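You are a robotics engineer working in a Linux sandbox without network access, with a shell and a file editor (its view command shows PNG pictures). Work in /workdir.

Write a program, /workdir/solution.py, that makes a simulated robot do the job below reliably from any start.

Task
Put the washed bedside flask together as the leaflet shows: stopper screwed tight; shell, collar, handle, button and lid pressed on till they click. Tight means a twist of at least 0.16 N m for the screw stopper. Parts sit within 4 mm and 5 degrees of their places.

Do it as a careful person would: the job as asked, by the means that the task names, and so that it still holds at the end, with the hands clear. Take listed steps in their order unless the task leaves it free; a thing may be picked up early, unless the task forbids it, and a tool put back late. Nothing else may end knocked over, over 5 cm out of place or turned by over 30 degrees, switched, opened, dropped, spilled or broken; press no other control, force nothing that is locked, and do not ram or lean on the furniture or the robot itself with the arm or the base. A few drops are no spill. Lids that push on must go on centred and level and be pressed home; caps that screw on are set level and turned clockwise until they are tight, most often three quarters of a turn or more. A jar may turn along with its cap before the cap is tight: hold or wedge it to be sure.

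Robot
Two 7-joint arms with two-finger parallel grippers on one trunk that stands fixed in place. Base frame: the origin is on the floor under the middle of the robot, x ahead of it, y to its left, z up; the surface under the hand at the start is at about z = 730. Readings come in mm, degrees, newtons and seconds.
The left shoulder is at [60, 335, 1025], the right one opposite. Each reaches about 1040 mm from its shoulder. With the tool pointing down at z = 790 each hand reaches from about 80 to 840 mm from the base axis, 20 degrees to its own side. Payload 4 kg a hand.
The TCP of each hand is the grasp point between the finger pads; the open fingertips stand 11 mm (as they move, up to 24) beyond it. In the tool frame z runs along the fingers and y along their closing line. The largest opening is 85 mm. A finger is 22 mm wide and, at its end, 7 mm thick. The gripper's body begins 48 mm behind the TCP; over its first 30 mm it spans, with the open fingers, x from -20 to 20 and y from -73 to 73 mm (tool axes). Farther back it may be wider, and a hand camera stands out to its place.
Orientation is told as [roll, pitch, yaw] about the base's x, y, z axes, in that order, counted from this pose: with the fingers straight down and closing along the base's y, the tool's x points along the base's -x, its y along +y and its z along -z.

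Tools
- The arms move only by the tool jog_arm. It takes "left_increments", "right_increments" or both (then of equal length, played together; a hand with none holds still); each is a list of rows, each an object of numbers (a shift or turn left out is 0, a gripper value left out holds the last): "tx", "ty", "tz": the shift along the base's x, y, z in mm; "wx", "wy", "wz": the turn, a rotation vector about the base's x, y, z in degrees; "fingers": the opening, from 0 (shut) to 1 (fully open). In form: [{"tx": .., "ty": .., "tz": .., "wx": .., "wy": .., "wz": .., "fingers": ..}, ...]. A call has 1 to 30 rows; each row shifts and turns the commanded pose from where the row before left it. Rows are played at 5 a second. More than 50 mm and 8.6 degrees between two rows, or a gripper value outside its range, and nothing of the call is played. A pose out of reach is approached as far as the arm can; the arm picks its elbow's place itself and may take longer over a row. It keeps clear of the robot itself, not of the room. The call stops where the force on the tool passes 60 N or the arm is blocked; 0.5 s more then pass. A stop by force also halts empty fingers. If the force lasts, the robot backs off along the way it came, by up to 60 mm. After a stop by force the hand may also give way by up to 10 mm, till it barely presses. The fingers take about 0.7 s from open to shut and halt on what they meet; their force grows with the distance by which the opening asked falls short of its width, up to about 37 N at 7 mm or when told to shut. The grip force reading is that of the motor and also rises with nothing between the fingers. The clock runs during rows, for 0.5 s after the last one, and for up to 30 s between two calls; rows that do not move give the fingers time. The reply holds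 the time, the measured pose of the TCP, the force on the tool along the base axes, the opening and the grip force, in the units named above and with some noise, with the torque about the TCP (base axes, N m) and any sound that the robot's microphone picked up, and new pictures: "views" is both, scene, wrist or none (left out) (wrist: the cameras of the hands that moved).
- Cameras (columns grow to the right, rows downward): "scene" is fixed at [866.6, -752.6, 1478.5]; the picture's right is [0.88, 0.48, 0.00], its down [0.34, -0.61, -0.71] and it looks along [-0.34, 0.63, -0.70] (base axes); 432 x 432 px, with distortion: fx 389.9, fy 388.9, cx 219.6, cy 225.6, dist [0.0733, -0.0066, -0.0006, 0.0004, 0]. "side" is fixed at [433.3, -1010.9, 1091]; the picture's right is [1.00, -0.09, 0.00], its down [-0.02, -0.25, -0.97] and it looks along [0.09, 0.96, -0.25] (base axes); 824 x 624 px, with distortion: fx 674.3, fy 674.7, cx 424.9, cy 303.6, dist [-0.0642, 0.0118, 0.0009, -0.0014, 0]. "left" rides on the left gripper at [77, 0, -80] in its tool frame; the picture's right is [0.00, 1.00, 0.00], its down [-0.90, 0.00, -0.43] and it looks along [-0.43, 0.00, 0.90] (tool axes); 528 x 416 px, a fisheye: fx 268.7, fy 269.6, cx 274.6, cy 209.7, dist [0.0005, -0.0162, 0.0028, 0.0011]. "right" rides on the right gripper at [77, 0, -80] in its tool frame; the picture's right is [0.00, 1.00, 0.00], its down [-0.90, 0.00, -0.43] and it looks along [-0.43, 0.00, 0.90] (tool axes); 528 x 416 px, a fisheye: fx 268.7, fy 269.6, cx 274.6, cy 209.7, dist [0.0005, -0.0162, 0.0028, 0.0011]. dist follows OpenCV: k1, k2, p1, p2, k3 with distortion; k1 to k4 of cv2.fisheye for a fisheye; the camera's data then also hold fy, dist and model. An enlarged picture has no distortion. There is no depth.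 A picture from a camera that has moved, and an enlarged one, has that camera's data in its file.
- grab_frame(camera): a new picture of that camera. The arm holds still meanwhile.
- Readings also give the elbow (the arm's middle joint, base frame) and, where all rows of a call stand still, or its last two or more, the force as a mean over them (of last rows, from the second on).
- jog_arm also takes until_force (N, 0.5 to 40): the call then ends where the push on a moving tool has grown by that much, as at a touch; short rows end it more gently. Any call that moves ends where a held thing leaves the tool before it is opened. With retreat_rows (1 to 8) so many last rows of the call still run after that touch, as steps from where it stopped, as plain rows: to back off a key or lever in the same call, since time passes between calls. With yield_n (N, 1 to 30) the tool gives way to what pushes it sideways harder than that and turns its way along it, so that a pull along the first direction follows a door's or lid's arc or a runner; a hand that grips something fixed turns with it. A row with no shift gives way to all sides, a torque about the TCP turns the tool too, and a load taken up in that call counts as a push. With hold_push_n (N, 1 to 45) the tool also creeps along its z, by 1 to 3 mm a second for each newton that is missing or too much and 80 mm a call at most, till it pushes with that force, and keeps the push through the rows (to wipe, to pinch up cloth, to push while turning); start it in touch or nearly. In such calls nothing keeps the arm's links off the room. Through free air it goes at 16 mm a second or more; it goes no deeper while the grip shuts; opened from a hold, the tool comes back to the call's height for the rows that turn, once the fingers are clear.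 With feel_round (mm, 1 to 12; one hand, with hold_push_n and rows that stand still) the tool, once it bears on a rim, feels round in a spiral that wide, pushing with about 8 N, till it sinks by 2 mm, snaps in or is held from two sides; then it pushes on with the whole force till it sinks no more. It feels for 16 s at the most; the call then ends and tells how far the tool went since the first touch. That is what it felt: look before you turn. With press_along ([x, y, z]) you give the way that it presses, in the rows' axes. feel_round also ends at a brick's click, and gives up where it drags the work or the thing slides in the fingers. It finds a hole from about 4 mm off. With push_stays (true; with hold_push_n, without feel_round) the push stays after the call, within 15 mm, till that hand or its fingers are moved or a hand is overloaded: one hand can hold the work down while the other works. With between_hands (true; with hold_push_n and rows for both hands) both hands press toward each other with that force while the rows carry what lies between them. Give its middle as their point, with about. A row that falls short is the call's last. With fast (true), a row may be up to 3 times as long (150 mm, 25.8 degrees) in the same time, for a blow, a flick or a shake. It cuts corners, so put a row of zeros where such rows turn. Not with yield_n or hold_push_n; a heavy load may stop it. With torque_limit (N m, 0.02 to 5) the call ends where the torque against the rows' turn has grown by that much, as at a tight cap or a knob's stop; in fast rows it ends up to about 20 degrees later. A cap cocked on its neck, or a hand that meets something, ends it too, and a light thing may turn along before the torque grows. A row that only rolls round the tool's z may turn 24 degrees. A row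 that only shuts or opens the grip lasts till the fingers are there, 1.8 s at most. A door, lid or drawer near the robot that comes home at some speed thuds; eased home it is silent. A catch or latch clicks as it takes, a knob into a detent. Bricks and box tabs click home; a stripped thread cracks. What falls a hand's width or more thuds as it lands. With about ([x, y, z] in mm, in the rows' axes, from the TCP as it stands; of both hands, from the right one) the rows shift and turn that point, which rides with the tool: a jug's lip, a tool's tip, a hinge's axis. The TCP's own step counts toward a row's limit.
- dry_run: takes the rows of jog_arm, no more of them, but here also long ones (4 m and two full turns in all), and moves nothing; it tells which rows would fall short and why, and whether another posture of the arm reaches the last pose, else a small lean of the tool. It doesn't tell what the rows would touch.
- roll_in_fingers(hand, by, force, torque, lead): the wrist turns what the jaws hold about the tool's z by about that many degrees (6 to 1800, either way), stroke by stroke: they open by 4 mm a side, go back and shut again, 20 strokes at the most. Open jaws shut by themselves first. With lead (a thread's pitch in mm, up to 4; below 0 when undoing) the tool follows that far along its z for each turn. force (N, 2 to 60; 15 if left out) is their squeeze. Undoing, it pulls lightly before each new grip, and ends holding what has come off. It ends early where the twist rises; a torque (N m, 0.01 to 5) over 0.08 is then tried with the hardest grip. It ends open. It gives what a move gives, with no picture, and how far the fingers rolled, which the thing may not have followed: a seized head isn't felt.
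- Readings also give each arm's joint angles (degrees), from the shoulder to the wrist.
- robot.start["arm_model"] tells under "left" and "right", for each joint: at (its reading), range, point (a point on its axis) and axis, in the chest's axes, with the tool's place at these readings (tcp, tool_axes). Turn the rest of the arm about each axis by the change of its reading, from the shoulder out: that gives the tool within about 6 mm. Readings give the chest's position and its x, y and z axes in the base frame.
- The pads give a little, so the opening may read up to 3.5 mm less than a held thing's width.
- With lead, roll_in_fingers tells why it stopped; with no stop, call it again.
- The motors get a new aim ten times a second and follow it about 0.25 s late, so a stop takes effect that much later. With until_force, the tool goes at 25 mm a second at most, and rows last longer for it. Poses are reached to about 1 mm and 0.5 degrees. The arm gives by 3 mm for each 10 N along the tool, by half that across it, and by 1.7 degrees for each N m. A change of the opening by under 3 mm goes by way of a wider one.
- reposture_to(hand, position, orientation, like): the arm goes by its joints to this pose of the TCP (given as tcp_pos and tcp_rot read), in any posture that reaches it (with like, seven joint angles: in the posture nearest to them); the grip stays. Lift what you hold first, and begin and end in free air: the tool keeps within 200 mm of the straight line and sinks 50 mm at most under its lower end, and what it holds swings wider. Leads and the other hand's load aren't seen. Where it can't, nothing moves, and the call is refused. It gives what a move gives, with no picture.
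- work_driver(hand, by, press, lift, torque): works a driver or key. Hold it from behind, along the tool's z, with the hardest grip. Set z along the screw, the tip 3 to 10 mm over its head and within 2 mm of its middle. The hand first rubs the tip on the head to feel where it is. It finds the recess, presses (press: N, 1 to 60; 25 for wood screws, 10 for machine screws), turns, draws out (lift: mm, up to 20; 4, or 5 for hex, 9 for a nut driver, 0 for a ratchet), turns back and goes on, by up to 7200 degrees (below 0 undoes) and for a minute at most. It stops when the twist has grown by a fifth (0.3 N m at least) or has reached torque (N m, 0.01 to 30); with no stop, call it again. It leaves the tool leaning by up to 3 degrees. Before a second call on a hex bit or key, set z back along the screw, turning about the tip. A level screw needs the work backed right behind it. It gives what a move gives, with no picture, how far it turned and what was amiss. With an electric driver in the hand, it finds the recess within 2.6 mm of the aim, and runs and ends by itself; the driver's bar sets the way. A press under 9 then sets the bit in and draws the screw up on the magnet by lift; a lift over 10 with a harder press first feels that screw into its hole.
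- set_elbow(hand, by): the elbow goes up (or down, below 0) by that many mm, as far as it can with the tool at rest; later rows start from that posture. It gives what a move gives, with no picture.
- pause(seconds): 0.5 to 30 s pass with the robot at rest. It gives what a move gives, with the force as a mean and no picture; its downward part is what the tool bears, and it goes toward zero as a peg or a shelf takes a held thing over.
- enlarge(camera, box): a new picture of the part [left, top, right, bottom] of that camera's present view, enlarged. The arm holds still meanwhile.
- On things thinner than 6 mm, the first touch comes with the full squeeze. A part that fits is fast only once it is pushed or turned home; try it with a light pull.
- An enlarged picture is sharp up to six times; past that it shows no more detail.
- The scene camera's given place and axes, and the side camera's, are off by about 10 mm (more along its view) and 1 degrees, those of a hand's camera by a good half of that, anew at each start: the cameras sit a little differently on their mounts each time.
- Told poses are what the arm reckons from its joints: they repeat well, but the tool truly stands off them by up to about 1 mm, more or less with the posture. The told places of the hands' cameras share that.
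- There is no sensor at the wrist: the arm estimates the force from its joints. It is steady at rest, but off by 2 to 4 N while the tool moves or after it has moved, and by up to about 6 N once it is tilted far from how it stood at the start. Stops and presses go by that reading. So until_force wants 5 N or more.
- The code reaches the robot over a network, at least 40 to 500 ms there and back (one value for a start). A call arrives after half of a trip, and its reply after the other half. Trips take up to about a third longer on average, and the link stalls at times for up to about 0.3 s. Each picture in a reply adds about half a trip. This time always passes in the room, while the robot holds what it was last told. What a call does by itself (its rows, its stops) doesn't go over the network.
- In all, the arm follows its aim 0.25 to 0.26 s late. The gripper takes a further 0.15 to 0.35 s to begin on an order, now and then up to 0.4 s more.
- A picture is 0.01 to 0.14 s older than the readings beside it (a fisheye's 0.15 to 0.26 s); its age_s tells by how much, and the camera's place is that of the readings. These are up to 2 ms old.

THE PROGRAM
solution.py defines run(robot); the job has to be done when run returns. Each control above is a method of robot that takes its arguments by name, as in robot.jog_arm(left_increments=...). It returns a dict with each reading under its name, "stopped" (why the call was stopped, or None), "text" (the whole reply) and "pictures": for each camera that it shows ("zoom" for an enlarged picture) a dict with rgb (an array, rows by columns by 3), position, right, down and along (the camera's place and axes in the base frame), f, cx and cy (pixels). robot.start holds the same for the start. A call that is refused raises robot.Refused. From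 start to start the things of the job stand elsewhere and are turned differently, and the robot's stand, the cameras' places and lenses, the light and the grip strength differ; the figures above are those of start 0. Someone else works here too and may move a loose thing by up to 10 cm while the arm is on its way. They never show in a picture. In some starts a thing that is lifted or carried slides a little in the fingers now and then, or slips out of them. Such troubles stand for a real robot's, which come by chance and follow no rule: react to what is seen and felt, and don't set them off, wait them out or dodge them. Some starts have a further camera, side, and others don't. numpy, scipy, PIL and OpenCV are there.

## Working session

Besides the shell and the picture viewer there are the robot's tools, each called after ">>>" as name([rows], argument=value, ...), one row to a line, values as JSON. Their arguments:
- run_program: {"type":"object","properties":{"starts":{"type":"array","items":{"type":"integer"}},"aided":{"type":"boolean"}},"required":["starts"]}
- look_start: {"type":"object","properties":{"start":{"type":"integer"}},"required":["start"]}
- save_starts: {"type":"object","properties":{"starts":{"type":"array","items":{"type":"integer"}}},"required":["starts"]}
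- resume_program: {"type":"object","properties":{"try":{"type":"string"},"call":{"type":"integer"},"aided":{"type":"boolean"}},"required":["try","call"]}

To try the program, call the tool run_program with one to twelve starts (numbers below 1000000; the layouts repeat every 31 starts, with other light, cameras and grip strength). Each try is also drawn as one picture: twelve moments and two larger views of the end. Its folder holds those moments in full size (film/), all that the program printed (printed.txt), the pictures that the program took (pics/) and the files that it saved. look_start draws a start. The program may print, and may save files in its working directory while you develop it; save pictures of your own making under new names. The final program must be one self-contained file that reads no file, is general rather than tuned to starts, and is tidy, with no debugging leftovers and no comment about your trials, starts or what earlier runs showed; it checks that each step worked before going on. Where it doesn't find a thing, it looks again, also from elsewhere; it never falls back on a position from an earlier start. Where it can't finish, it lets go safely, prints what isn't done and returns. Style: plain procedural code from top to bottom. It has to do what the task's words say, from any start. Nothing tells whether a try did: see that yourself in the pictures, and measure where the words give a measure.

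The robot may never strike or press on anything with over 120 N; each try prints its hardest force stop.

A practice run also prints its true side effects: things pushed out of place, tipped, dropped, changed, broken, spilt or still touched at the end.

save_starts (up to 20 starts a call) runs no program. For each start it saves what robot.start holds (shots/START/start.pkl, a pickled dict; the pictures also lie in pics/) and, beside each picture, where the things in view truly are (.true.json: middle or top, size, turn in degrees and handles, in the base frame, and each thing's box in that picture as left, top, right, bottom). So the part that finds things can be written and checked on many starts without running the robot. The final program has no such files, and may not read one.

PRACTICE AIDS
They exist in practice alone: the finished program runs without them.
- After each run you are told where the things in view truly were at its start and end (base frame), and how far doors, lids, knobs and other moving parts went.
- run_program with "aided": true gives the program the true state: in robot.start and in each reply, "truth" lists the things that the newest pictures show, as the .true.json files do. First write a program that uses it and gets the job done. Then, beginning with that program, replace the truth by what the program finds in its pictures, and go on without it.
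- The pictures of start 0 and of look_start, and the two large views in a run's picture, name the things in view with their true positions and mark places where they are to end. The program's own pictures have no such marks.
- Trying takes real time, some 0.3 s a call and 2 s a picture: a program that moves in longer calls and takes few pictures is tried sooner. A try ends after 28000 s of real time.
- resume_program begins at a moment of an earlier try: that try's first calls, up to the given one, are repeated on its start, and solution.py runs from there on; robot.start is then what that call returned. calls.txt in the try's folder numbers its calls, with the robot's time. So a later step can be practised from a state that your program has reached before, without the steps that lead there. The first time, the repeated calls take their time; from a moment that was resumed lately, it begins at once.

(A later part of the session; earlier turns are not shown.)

```bash
cd /workdir && cat src/a_head.py src/b_shapes.py src/h_travel.py
```

```text
"""Puts the bedside flask together with two arms and their hand cameras.

Lengths are in mm and angles in degrees. Poses are 4 x 4 matrices in the base frame. A part's own
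frame lies in the middle of its underside, with z up.
"""
import contextlib
import functools
import heapq
import itertools
import math
import re

import cv2
import numpy as np
from scipy import ndimage
from scipy.spatial.transform import Rotation

TABLE = 730.0
SIDES = {"left": 1, "right": -1}
SHOULDERS = {hand: np.array([60.0, 335 * side, 1025]) for hand, side in SIDES.items()}
PARKING = {hand: np.array([450.0, 450 * side, 1060]) for hand, side in SIDES.items()}
UPPER_ARM, FOREARM, TOOL_LENGTH = 421.0, 314.0, 310.0
DOWN = np.diag([-1.0, 1.0, -1.0, 1.0])

# The stretch of table that is searched: its corner, and its tiles with their side and search step.
CORNER, TILES, TILE, STEP = np.array([130.0, -680.0, TABLE]), (6, 8), 160, 4
# Where the left hand looks over the table from: x, y, z, spin and tilt. The right hand mirrors it.
OUTLOOKS = [(460, 60, 1120, -145, 0), (600, 140, 1090, -95, 20), (480, -30, 1110, -35, 15),
            (620, 120, 1090, 25, 20), (560, 330, 1110, 90, 0)]

state = {}

# Outlines of the round parts: (radius, height, 1 where that corner shows as an edge, 2 if only from near).
PROFILES = {
    "foot": [(0, 0, 0), (38.8, 0, 1), (38.9, 12, 1), (32.5, 12, 0), (33.2, 19, 0), (31, 23, 1),
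             (23.3, 23, 1), (21.6, 21, 0), (21.6, 11.5, 1), (0, 11.5, 0)],
    "cushion": [(7, 9, 0), (7, 0, 1), (19.5, 0, 0), (20.9, 2, 1), (20.6, 23.5, 1), (9.9, 24, 1), (7.2, 19, 0),
                (7, 9, 0)],
    "shell": [(35, 0, 0), (35.8, 0, 1), (35.8, 150, 1), (34.8, 150, 1), (35, 0, 0)],
    "liner": [(0, 0, 0), (25, 0, 0), (31.7, 10.5, 1), (31.7, 112, 0), (26, 120.5, 1), (18.3, 120.5, 0),
              (18.3, 162.6, 2), (16, 162.6, 1), (16, 120, 0), (0, 10, 0)],
    "spacer": [(20, 9, 0), (20, 0, 1), (32, 0, 0), (32.7, 1.2, 1), (32.9, 6.1, 1), (25.7, 6.1, 1), (25.7, 18.6, 0),
               (25.1, 19.5, 1), (19.9, 19.5, 1), (20, 9, 0)],
    "seal": [(19.5, 11, 0), (19.5, 0, 1), (22.8, 0, 1), (22.9, 13, 0), (22, 14.5, 1), (15.7, 14.5, 1),
             (15.7, 11, 0), (19.5, 11, 0)],
    "collar": [(37, 0, 0), (38.8, 0, 1), (39.3, 25.5, 0), (28.5, 44, 0), (28.8, 63.6, 1), (24.9, 63.6, 1),
               (23.5, 62, 0), (23.5, 55.6, 0), (16.4, 55.6, 1), (15.3, 48, 0), (37, 20, 0), (37, 0, 0)],
    "strainer": [(0, 0, 0), (13, 0, 0), (14.6, 2.3, 1), (14.6, 50, 0), (18.8, 50, 1), (18.8, 66, 0),
                 (17.6, 67.6, 1), (12.8, 67.6, 1), (12.8, 2, 0), (0, 2, 0)],
    "stopper": [(0, 20, 0), (20.5, 20, 1), (20.5, 0, 1), (22, 0, 0), (22.9, 1.4, 1), (22.9, 32, 0),
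                (21.8, 34, 1), (9, 34, 1), (7.5, 22, 0), (0, 22, 0)],
    "button": [(0, 0, 0), (6.3, 0, 0), (7.1, 1, 1), (7.1, 9.6, 0), (10.8, 9.6, 1), (10.8, 20, 0),
               (9.1, 22, 1), (0, 22, 0)],
    "lid": [(25, 0, 0), (28.9, 0, 1), (29, 44.7, 1), (27, 47, 1), (18.4, 47, 2), (16, 47, 2), (0, 47, 0)],
}
# Square features: lowest and highest x, y, z.
BOXES = {
    "handle": [(-20.8, -8.8, 107, 25.1, 8.8, 115.6), (14.6, -8.7, 9, 24.9, 8.7, 107),
               (-24.3, -8.8, 1.5, 25.1, 8.8, 9), (-20.6, -6, 89, -12.6, 6, 107)],
    "collar": [(38.8, -9.4, 8.8, 53.8, 9.4, 29.8)],
}
# Further edges, each also mirrored in y: the collar's spout and socket, and the pads of the open fingers.
LINES = {
    "collar": [(-27, 10.7, 63.6, -46, 5.6, 63.6), (-28, 8, 63.6, -45.5, 3.2, 63.6),
               (40.6, 7.8, 29.8, 52.1, 7.8, 29.8), (40.6, 0, 29.8, 40.6, 7.8, 29.8),
               (52.1, 0, 29.8, 52.1, 7.8, 29.8)],
    "fingers": [(9.2, 45.4, -25.6, 9.2, 45.4, 9.7), (9.2, 50.9, -25.6, 9.2, 50.9, 9.7),
                (9.2, 42.6, 9.7, 9.2, 50.9, 9.7), (9.2, 45.4, -25.6, 9.2, 50.9, -25.6),
                (9.2, 42.6, 9.7, -10.2, 42.6, 9.7), (-10.2, 42.6, 9.7, -10.2, 42.6, -25.6)],
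}
# Upright cylinders that enclose each part: middle along x, radius, bottom, top.
SOLIDS = {
    "foot": [(0, 39, 0, 23)], "cushion": [(0, 21, 0, 24)], "shell": [(0, 36, 0, 150)],
    "liner": [(0, 32, 0, 120), (0, 18.5, 0, 162.6)], "spacer": [(0, 33, 0, 6), (0, 26, 0, 19.5)],
    "seal": [(0, 23, 0, 14.5)], "collar": [(0, 39.5, 0, 33), (46, 11, 9, 30), (-37, 10, 45, 63.6), (0, 29, 0, 63.6)],
    "handle": [(-16, 11, 0, 116), (0, 11, 0, 116), (16, 11, 0, 116.5)], "strainer": [(0, 19, 0, 67.6)],
    "stopper": [(0, 23, 0, 34)], "button": [(0, 11, 0, 22)], "lid": [(0, 29, 0, 47)],
}
PARTS = list(SOLIDS)
HEIGHTS = {name: solids[-1][3] for name, solids in SOLIDS.items()}
RADII = {name: max(abs(x) + radius for x, radius, _, _ in solids) for name, solids in SOLIDS.items()}

# How each part is gripped: its width there, how far the fingertips go below its top, and the squeeze.
GRIPS = {
    "foot": (66, 9, 66), "cushion": (42, 10, 5), "shell": (71.5, 30, 12), "liner": (37, 26, 12),
    "spacer": (51.5, 10, 6), "seal": (45.5, 12, 3), "collar": (57.6, 17, 58), "handle": (17.6, 22, 46),
    "strainer": (37.6, 8, 38), "stopper": (45.8, 20, 46), "button": (21.6, 9, 22), "lid": (58, 25, 58),
}
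# Where a fallen part can be gripped: its width, the x and z of that place, and the part's axis that is spanned.
GIRTHS = {
    "foot": [(77.8, 0, 6, "round"), (77.8, 0, 3, "round")],
    "cushion": [(42, 0, 13, "round"), (42, 0, 7, "round"), (24, 0, 12, "z")],
    "shell": [(71.5, 0, z, "round") for z in (115, 135, 70, 25)],
    "liner": [(63.6, 0, 95, "round"), (36.6, 0, 148, "round"), (63.6, 0, 60, "round"), (63.6, 0, 25, "round")],
    "spacer": [(65.6, 0, 4, "round")],
    "seal": [(45.5, 0, 8, "round"), (45.5, 0, 4, "round"), (14.5, 0, 7.2, "z")],
    "collar": [(78.2, 0, 14, "round"), (57.6, 0, 54, "round")],
    "handle": [*[(width, 19.8, z, axis) for z in (66, 85, 35) for width, axis in ((17.6, "y"), (10.3, "x"))],
               (17.6, -8, 111, "y"), (17.6, 8, 6, "y"), (49.4, 0.4, 5, "x"), (46, 2, 104, "x"), (7.5, -8, 5.2, "z")],
    "strainer": [(37.6, 0, 58, "round"), (37.6, 0, 54, "round"), (29.2, 0, 25, "round"), (67.6, 0, 33.8, "z")],
    "stopper": [(45.8, 0, 19, "round"), (45.8, 0, 10, "round"), (34, 0, 17, "z")],
    "button": [(21.6, 0, 15, "round"), (21.6, 0, 12, "round"), (22, 0, 11, "z")],
    "lid": [(58, 0, 26, "round"), (58, 0, 14, "round"), (47, 0, 23.5, "z")],
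}
SPAN_TURNS = {"round": [(0, 0, turn) for turn in range(0, 360, 15)], "x": [(0, 0, 90), (0, 0, 270)],
              "y": [(0, 0, 0), (0, 0, 180)], "z": [(90, 0, 0), (270, 0, 0)]}
# Spots on the finger pads for such a grip: how far from the tip, and how far aside.
PAD_SPOTS = [(9, 0), (4, 0), (4, 6), (4, -6), (1, 0)]
# How each part may rest on the table: its tilt, and its roll about its own axis.
RESTS = {name: [(0, 0), (tilt, 0), (180, 0)] for name, tilt in {
    "foot": 90, "cushion": 90, "spacer": 118, "seal": 90, "strainer": 85, "stopper": 90, "lid": 90}.items()}
RESTS.update(shell=[(0, 0), (90, 0)], liner=[(0, 0), (90, 0)], button=[(0, 0), (90, 0), (68, 0), (180, 0)],
             collar=[(0, 0), (106, 57), (106, -57), (180, 0)],
             handle=[(0, 0), (90, 0), (90, 90), (90, 180), (90, -90), (180, 0)])
# The colour along the outlines of those parts that are not grey: logarithms of red and of blue over green.
TINTS = {"foot": (-0.09, 0.25), "spacer": (0.16, -0.25), "seal": (0.44, -0.13), "collar": (-0.09, 0.25),
         "handle": (-0.06, 0.17), "strainer": (0.07, -0.22), "button": (0.5, -0.04)}
# Height of each part's underside in the finished flask, and the part that it is lined up with.
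SEATS = {
    "cushion": (12, "foot"), "shell": (12, "foot"), "liner": (36, "shell"), "spacer": (156.7, "liner"),
    "seal": (187.5, "liner"), "collar": (152, "shell"), "handle": (75.5, "collar"), "strainer": (158.3, "collar"),
    "stopper": (208.5, "collar"), "button": (232.3, "stopper"), "lid": (216, "button"),
}
# The hardest push, in newtons, for each part that has to click.
CLICK_FORCES = {"shell": 18, "collar": 18, "handle": 9, "button": 14, "lid": 26}
# Parts that are laid on loosely and then fastened from above, and what the other hand holds meanwhile.
STEADIED = {"collar": "shell", "stopper": "collar", "lid": "collar"}
# How the flask is held from the side: the width and the height of the grip, and the tilts of the tool.
SIDE_GRIPS = {"shell": (71.5, 115, -60, -75, 80), "collar": (78.2, 14, -75, -88, 90)}
HANDLE_OFFSET, THREAD_DEPTH, THREAD_PITCH, TWIST = 62.9, 6.0, 4.0, 0.24
SIDE_RUN, PRESS_OPENING, HOLDER_LOAD, REGRIP_COST, ATTEMPTS = 70.0, 46.0, 12.0, 2.0, 10



# ---------------------------------------------------------------- travelling

def out_of_reach(hand, pose, reason):
    """Notes a pose that later plans should shun, and gives the error to raise."""
    state["shunned"][hand].append(arm_posture(hand, pose)[2])
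    return RuntimeError(reason)


def go_to(hand, pose, pace=20.0):
    """Moves the tool straight to the pose, and checks that it got there."""
    for _ in range(2):
        stopped = move(hand, pose, pace, rest=2)
        if stopped:
            raise RuntimeError(stopped)
        if np.linalg.norm((tool_pose(hand) - pose)[:3, 3]) < 1.8:
            return
    raise out_of_reach(hand, pose, "the arm does not reach its aim")


def raise_elbow(hand):
    sag = arm_posture(hand, tool_pose(hand))[1][2] - reading(hand, "elbow")[2]
    if sag > 8:
        call("set_elbow", hand=hand, by=float(sag))


def travel(hand, pose, opening=None):
    """Takes the tool to the pose along a clear way."""
    poses = route(hand, tool_pose(hand), pose, opening or float(reading(hand, "opening")))
    if poses is None:
        raise out_of_reach(hand, pose, "there is no clear way")
    stopped = play(hand, poses, opening, rest=2)
    if stopped:
        raise RuntimeError(stopped)
    raise_elbow(hand)
    if np.linalg.norm((tool_pose(hand) - pose)[:3, 3]) > 8:
        go_to(hand, pose)


def park(hand):
    if np.linalg.norm(tool_pose(hand)[:3, 3] - PARKING[hand]) > 20:
        spin = np.clip(lean_and_spin(hand, tool_pose(hand))[1], -130, 130)
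        travel(hand, hand_pose(PARKING[hand], bearing(hand, PARKING[hand]) + 180 + spin))


def work_with(hand):
    park("left" if hand == "right" else "right")
    state["working"] = hand


def advance(hand, pose, pace, force):
    """Moves the tool gently to the pose; tells whether it got there without touching anything."""
    state["sounds"] = []
    for _ in range(6):
        before = tool_pose(hand)
        stopped = move(hand, pose, pace, until_force=force)
        if not stopped:
            return True
        if "left the tool" in stopped:
            raise RuntimeError(stopped)
        progress = (tool_pose(hand) - before)[:3, 3] @ unit((pose - before)[:3, 3])
        if state["sounds"] or progress < 0.5 + pace / 2:
            break
    return False


def set_fingers(hand, opening):
    play(hand, [], min(opening, 85), rest=3)


# ---------------------------------------------------------------- looking

def view_from(hand, picture):
    return make_view(hand, picture, tool_pose(hand), float(reading(hand, "opening")))


def wide_view(hand):
    return view_from(hand, call("grab_frame", camera=hand)["pictures"][hand])


def close_view(hand, name, pose, margin):
    """An enlarged picture of the part and of a margin around it."""
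    first = state["first view"][hand]
    view = {**first, "told": tool_pose(hand) @ inverse(first["tool"]) @ first["told"]}
    pixels, size = project(view, apply(pose, hull_points(name))), np.array(view["free"].shape[::-1])
    half = np.ptp(pixels, axis=0).max() / 2 + margin * pixels_per_mm(view, apply(pose, [0, 0, HEIGHTS[name]]))
    half = np.clip(half, 45, size.min() / 2)
    middle = np.clip((pixels.min(0) + pixels.max(0)) / 2, half, size - half)
    box = [int(edge) for edge in (*(middle - half), *(middle + half))]
    return view_from(hand, call("enlarge", camera=hand, box=box)["pictures"]["zoom"])


def screens(hand, name, pose):
    """The parts that may hide some of this one from the hand's camera."""
    places = dict(state["places"])
    if hand in state["held"]:
        places[state["held"][hand][0]] = tool_pose(hand) @ state["held"][hand][1]
    return [(other, place) for other, place in places.items()
            if other != name and np.linalg.norm((place - pose)[:2, 3]) < 160]


def evidence(view, name, pose, others):
    """How strongly the picture speaks for the pose: edges that show count for it, and missing ones against."""
    _, pixels, normals = seen_edges(view, name, pose, others)
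    field = view_field(view, 0.7 * pixels_per_mm(view, pose[:3, 3]))
    return np.sum((sample(field, pixels) * doubled(normals)).sum(1) - 0.2)


def best_yaw(views, pose, swing, others):
    """The collar's pose turned by up to swing so that it matches best, with the handle once that is on."""
    def match(turned):
        pieces = [("collar", turned)] + [("handle", seat_pose("handle", turned))] * ("handle" in state["built"])
        return sum(evidence(view, *piece, others) for view in views for piece in pieces)
    return max((pose @ frame(turn=(0, 0, yaw)) for yaw in range(-swing, swing + 1, 2)), key=match)


def close_fit(views, name, poses, reach, swing, others):
    """The best fit within reach of one of the poses, and its share of edges found."""
    found = [slide_search(views, name, pose, level_grid(reach, 2), 2, others) for pose in poses]
    pose = slide_search(views, name, max(found, key=lambda each: each[1])[0], level_grid(2, 0.5), 0.7, others)[0]
    if name == "collar":
        pose = best_yaw(views, pose, swing, [other for other in others if other[0] != "handle"])
    return refine(views, name, pose, np.eye(6)[table_freedoms(name, pose)], others=others)


def correct_depth(view, name, pose, others):
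    """Shifts the camera's mount along its view, so that a part on the table shows nearer to its true size."""
    camera = camera_pose(view)
    ray = unit(apply(pose, [0, 0, HEIGHTS[name]]) - camera[:3, 3])
    shifts = np.vstack([level_grid(2, 0.5) + depth * ray for depth in range(-5, 6)])
    free, share = refine([view], name, slide_search([view], name, pose, shifts, 0.7, others)[0],
                         np.eye(6)[[2, *table_freedoms(name, pose)]], others=others)
    nearer = np.clip((pose - free)[2, 3] / camera[2, 2], -4, 4) * (share > 0.55)
    state["mount"][view["hand"]] = state["mount"][view["hand"]] @ frame((0, 0, 0.6 * nearer))


def sight(hand, name, pose, reach, swing=0):
    """Measures the part within reach and swing of the pose in a close picture; None if it isn't there."""
    limit = min(swing, 15 if lying(pose) else 45 if name == "handle" else 0)
    poses = [moved(pose, np.array([0, 0, 0, 0, 0, yaw]), middle_of(name, pose)) for yaw in range(-limit, limit + 1, 3)]
    views, others = [close_view(hand, name, pose, reach + 4)], screens(hand, name, pose)
    pose, share = close_fit(views, name, poses, reach, swing, others)
    if upright(pose) and not on_flask(pose) and name != "handle":
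        correct_depth(views[0], name, pose, others)
        pose, share = close_fit(views, name, [pose], 2, 4, others)
    doubt = 0 if on_flask(pose) else 1 - colour_match(views, name, pose)
    return pose if share > 0.33 + 0.3 * doubt else None


def look_over_table():
    """Pictures of the whole table, from both hands."""
    views = []
    for hand, side in SIDES.items():
        work_with(hand)
        for x, y, z, spin, tilt in OUTLOOKS[::1 if reading(hand, "joint angles")[6] > 0 else -1]:
            position = np.array([x, side * y, z])
            with contextlib.suppress(RuntimeError):
                travel(hand, hand_pose(position, bearing(hand, position) + 180 + side * spin, tilt), 85)
                views.append(wide_view(hand))
    return views


def look_around(point, distance, look):
    """Pictures of a place from three sides, taken by the nearer hand."""
    hand, views = min(SIDES, key=lambda each: abs(np.linalg.norm((point - SHOULDERS[each])[:2]) - 500)), []
    work_with(hand)
    for spin in (-80, 0, 80)[::1 if lean_and_spin(hand, tool_pose(hand))[1] < 0 else -1]:
        for farther, lean in itertools.product((0, 70, 140), (5, 20, 35, 50, -15)):
            pose = hand_pose(point, bearing(hand, point) + 180, lean) @ frame((0, 0, -distance - farther), (0, 0, -spin))
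            if strain(hand, pose, 3) < np.inf and room_for(hand, pose, 85) > 25:
                travel(hand, pose, 85)
                views.append(look(hand))
                break
    return views


def survey():
    """Calibrates the hand cameras and maps the parts and all else on the table."""
    views = [view_from(hand, state["robot"].start["pictures"][hand]) for hand in SIDES]
    state["first view"] = dict(zip(SIDES, views))
    for hand, side in SIDES.items():
        play(hand, [tool_pose(hand) @ frame(turn=(0, 0, -20 * side * np.sign(reading(hand, "joint angles")[6])))])
    views += look_over_table()
    for hand in SIDES:
        own = [view for view in views if view["hand"] == hand and view["opening"] > 84]
        state["white"][hand] = table_colour(own)
        centre_on_fingers(own)
    views = [make_view(view["hand"], view["lens"], view["tool"], view["opening"]) for view in views]
    state["places"] = find_parts(views)
    state["table"] = cv2.convexHull(np.float32([pose[:2, 3] for pose in state["places"].values()]))
    state["heights"] = find_obstacles(views, state["places"])
    state["known"] = [place[hand][:2] for place in (SHOULDERS, PARKING) for hand in SIDES]
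    state["known"] += [view["tool"][:2, 3] - [60, 0] for view in views]
    map_room()


def inspect(name, guess):
    """Tells from close by how the part rests near the guess, and how well that fits."""
    point = middle_of(name, guess)
    distance = max(150, HEIGHTS[name] + 40)
    views = look_around(point, distance, functools.partial(close_view, name=name, pose=guess, margin=30))
    others = screens(state["working"], name, guess)
    if not views:
        return guess, 0.0
    if on_flask(guess):
        return close_fit(views, name, [guess], 2, 180, others)
    fits = []
    for angles in RESTS[name]:
        pose, share = close_fit(views, name, [frame((*point[:2], TABLE)) @ rest for rest in rests(name, *angles)], 20, 180, others)
        if lying(pose):
            pose, share = refine(views, name, pose, [*np.eye(6)[[0, 1, 2, 5]], [0, 0, 0, -pose[1, 2], pose[0, 2], 0]],
                                 middle_of(name, pose), others, (3, 2, 1.5, 1, 0.6, 0.4))
        fits.append((pose, share * colour_match(views, name, pose)))
    return max(fits, key=lambda fit: fit[1] + 0.04 * upright(fit[0]))


def possible_places(name, last):
    """Poses near which a lost part may be: under its last place, around there, and anywhere on the table."""
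    poses = [rest for angles in RESTS[name] for rest in rests(name, *angles)]
    below = None if last is None else np.array([*middle_of(name, last)[:2], TABLE])
    if last is not None:
        over_flask = state["built"] and np.linalg.norm(below - state["places"]["foot"][:3, 3]) < 45
        yield seat_pose(name, state["places"][SEATS[name][1]]) if over_flask else frame(below)
        views = look_around(below, 260 + 0.7 * HEIGHTS[name], wide_view)
        yield from [pose for pose, score in table_fits(views, name, poses, count=24, near=below)[:3] if score > 0.15]
    yield from [pose for pose, score in table_fits(look_over_table(), name, poses, count=24)[:4] if score > 0.12]


def search(name):
    """Looks for a part that is not where it was."""
    last, tried, fits = state["places"].pop(name, None), [], [(None, 0)]
    for guess in possible_places(name, last):
        if all(np.linalg.norm(middle_of(name, guess) - middle) > 6 for middle in tried):
            tried.append(middle_of(name, guess))
            fits.append(inspect(name, guess))
        if fits[-1][1] > 0.5:
            break
    pose, share = max(fits, key=lambda fit: fit[1])
    if share < 0.33:
        raise RuntimeError(f"the {name} is nowhere to be seen")
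    state["places"][name] = pose
    map_room()
```

```bash
cd /workdir && cat mk.sh dev/tail.py dev/f10.py
```

```text
#!/bin/sh
# sh mk.sh            -> dev build;  sh mk.sh final -> final build;  sh mk.sh runs/NNN_startS CALL -> resume build
cd /workdir
cat src/*.py > solution.py
[ "$1" = final ] && exit 0
cat dev/tail.py >> solution.py
[ -n "$2" ] && python - "$1" "$2" >> solution.py <<'P'
import sys,pickle,zlib,base64
s=pickle.load(open(f'{sys.argv[1]}/state{sys.argv[2]}.pkl','rb')); s.update(pickle.load(open(f'{sys.argv[1]}/room.pkl','rb')))
print('import zlib,base64\nRESUME_N=',sys.argv[2],'\nRESUME=',base64.b64encode(zlib.compress(pickle.dumps(s),9)))
P
[ -n "$3" ] && cat "$3" >> solution.py
python -m py_compile solution.py


# ======== dev tail
import pickle, traceback, os
np.set_printoptions(precision=1,suppress=True,linewidth=200)
DEV={'n':0,'views':[],'truth':{},'log':open('dev.txt','w')}
def dlog(*a): print(f"[{DEV['n']} {state['readings'].get('t',0):.0f}s]",*a,file=DEV['log'],flush=True)
def _wrap(name):
    def deco(f):
        old=globals()[name]; globals()[name]=functools.wraps(old)(lambda *a,**k:f(old,*a,**k))
    return deco
@_wrap('call')
def _(old,control,**k):
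    r=old(control,**k); DEV['n']+=1
    if r.get('truth'): DEV['truth']={t['name'].split()[-1]:t for t in r['truth']}
    ex=[l for l in r['text'].split('\n') if l and not l.startswith(('left','right','chest','t:'))]
    h='left' if 'left_increments' in k else 'right' if 'right_increments' in k else k.get('hand')
    if control=='pause': dlog('    pause Tz',r['left_ft_torque'][2],r['right_ft_torque'][2],'F',r['left_contact_force'],r['right_contact_force'],_true('stopper') and _true('collar') and (_true('collar')[1]-_true('stopper')[1]-DEV.get('rel0',0))%360+360,*ex)
    if h: dlog('   ',control[:3],h[0],len(k.get(h+'_increments',[])),{a:b for a,b in k.items() if 'incre' not in a and a!='hand'} or '',r[h+'_tcp_pos'],r[h+'_tcp_rot'],'F',r[h+'_contact_force'],'Tz',r[h+'_ft_torque'][2],'op',r[h+'_opening'],r[h+'_grip_force'],'J',np.round(r[h+'_joint angles']).astype(int),*ex)
    return r
def _true(n):
    t=DEV['truth'].get(n)
    return t and (np.array(t['centre']),t['yaw'],t.get('tilt'),t.get('foot_top_z'))
def _err(n,p):
    t=_true(n)
    if not t or p is None: return ''
    return f"err {apply(p,[3.5*(n=='collar'),0,HEIGHTS[n]/2])-t[0]} dyaw {wrap(heading(p[:,0])-t[1])*(n in BOXES):.1f} tilt {t[2]} z {t[3]}"
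@_wrap('refine')
def _(old,*a,**k):
    r=old(*a,**k); DEV['last']=r; DEV.setdefault('all',[]).append(r); return r
@_wrap('close_view')
def _(old,hand,name,pose,margin):
    v=old(hand,name,pose,margin)
    DEV['views'].append(dict(n=DEV['n'],hand=hand,name=name,pose=pose,tool=v['tool'],opening=v['opening'],lens={k:x for k,x in v['lens'].items() if k!='rgb'},truth=DEV['truth'],mount=dict(state['mount']),held=dict(state['held']),places=dict(state['places']),by=[f.name for f in traceback.extract_stack() if f.name not in('_','<lambda>')][-3:]))
    return v
@_wrap('wide_view')
def _(old,hand):
    v=old(hand)
    DEV['views'].append(dict(n=DEV['n'],hand=hand,name=None,tool=v['tool'],opening=v['opening'],lens={k:x for k,x in v['lens'].items() if k!='rgb'},truth=DEV['truth'],mount=dict(state['mount']),held=dict(state['held']),places=dict(state['places'])))
    return v
@_wrap('sight')
def _(old,hand,name,pose,*a,**k):
    r=old(hand,name,pose,*a,**k); p,s=DEV['last']
    dlog('SIGHT',name,'ok' if r is not None else 'MISS',f'{s:.2f}',p[:3,3],'moved',(p-pose)[:3,3],_err(name,p)); return r
@_wrap('check_grip')
def _(old,hand):
    n,g=state['held'][hand]; DEV['all']=[]; r=old(hand); d=state['held'][hand][1]
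    dlog('GRIP',n,'firm' if r else 'SLID',[round(float(s),2) for p,s in DEV['all']],'d',(d-g)[:3,3],turn_of(d@inverse(g))[1].round(1),_err(n,held_pose(hand))); return r
@_wrap('inspect')
def _(old,n,g):
    DEV['all']=[]; p,s=old(n,g); dlog('INSPECT',n,f'{s:.2f}',middle_of(n,p),'axis',p[:3,2],[round(float(s),2) for p,s in DEV['all']],_err(n,p)); return p,s
@_wrap('plan_fastening')
def _(old,n,h):
    r=old(n,h)
    if n in state['built']: dlog('FASTEN',n,round(r[0],1),r[1:3])
    return r
@_wrap('plan_step')
def _(old,name):
    r=old(name); dlog('PLAN',name,round(r[0],1),r[1],*([] if r[1] is None else ['tilt',np.degrees(np.arcsin(r[2][2,0])).round(),'goal',r[4][:3,3],heading(r[4][:,0]).round()])); return r
def print(*a,**k):
    import builtins
    if not k: dlog('TROUBLE',*a); a=[str(x)[:90] for x in a]
    builtins.print(*a,**k)
def _checkpoint(tag):
    dlog('=====',tag)
    s={k:v for k,v in state.items() if k not in('robot','readings','room','first view','aim')}
    pickle.dump(s,open(f"state{DEV['n']}.pkl",'wb'))
    if not os.path.exists('room.pkl'): pickle.dump({'first view':{h:{**v,'fields':{}} for h,v in state['first view'].items()}},open('room.pkl','wb'))
@_wrap('fit')
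def _(old,name): _checkpoint(name); return old(name)
@_wrap('fasten')
def _(old,n):
    _checkpoint('fasten '+n); rel=lambda:_true('stopper') and _true('collar') and _true('collar')[1]-_true('stopper')[1]
    a=rel(); DEV.setdefault('rel0',a or 0); a=a and DEV['rel0']
    try: return old(n)
    finally:
        if n=='stopper' and a is not None and rel() is not None: print('turned',(rel()-a)%360+360)
@_wrap('search_flask')
def _(old): _checkpoint('search_flask'); return old()
@_wrap('refasten')
def _(old): _checkpoint('refasten'); print('POP'); return old()
@_wrap('search')
def _(old,n): _checkpoint('search '+n); return old(n)
@_wrap('table_fits')
def _(old,v,n,*a,**k):
    r=old(v,n,*a,**k); dlog('FITS',n,[(*middle_of(n,p)[:2].round().astype(int).tolist(),round(float(p[2,2]),1),round(float(s),2)) for p,s in r[:4]]); return r
@_wrap('survey')
def _(old):
    if state['robot'].start['t']>1:
        state.update(pickle.loads(zlib.decompress(base64.b64decode(RESUME)))); DEV['n']=RESUME_N; map_room(); return
    old(); dlog('MOUNT',[(m[:3,3],turn_of(m)) for m in state['mount'].values()])
    for n,p in state['places'].items(): dlog('FOUND',n,p[:2,3],heading(p[:,0]).round())
@_wrap('run')
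def _(old,robot):
    try: old(robot)
    except Exception as e: dlog(traceback.format_exc()); print('CRASH',repr(e)[:200],state['built'][-1:])
    finally: pickle.dump(DEV['views'],open('views.pkl','wb')); dlog('END')

def assemble():
    survey()
    rng=np.random.default_rng(int(state['places']['foot'][0,3])+SEED)
    for name in rng.permutation(WHICH)[:COUNT].tolist():
        tilt=float(rng.choice([70,95] if HEIGHTS[name]>60 else [85,120])); _checkpoint('drop '+name)
        try:
            spots=free_spots(name,2); G=[(c+e,lifted(g,45),30) for r,e in zip(range(0,360,90),rng.random(4)) for c,g,_ in table_goals(name,spots,resting(name,tilt,r))]
            cost,hand,grip,width,goal=plan_move(name,standing_grips(name,False),G)
            if cost==np.inf: print(name,'cannot drop'); continue
            work_with(hand); take(hand,name,grip,width); travel(hand,goal@grip)
            state['places'][name]=held_pose(hand); del state['held'][hand]; set_fingers(hand,85); move(hand,lifted(tool_pose(hand),60)); call('pause',seconds=4); state['lost'].append(name)
        except RuntimeError as e: print(name,'drop trouble',e); continue
        story=[]
        for attempt in range(7):
            try:
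                empty_hands(); find_lost(); p=state['places'][name]; t=_true(name)
                story.append(f"{np.degrees(np.arccos(p[2,2])):.0f}/{t and t[2]}")
                if upright(p): story.append('OK'); break
                _checkpoint('raise '+name)
                cost,hand,grip,width,goal=plan_step(name)
                if cost==np.inf: story.append('noplan'); break
                work_with(hand); take(hand,name,grip,width); set_down(hand,goal)
            except RuntimeError as e:
                dlog('TROUBLE',name,e); story.append(str(e)[-22:])
                if 'nowhere' in str(e): state['lost'].clear(); break
        print(name,tilt,*story)
```

```bash
cd /workdir && sh mk.sh && tail -3 solution.py
```

```text
    try: old(robot)
    except Exception as e: dlog(traceback.format_exc()); print('CRASH',repr(e)[:200],state['built'][-1:])
    finally: pickle.dump(DEV['views'],open('views.pkl','wb')); dlog('END')
```

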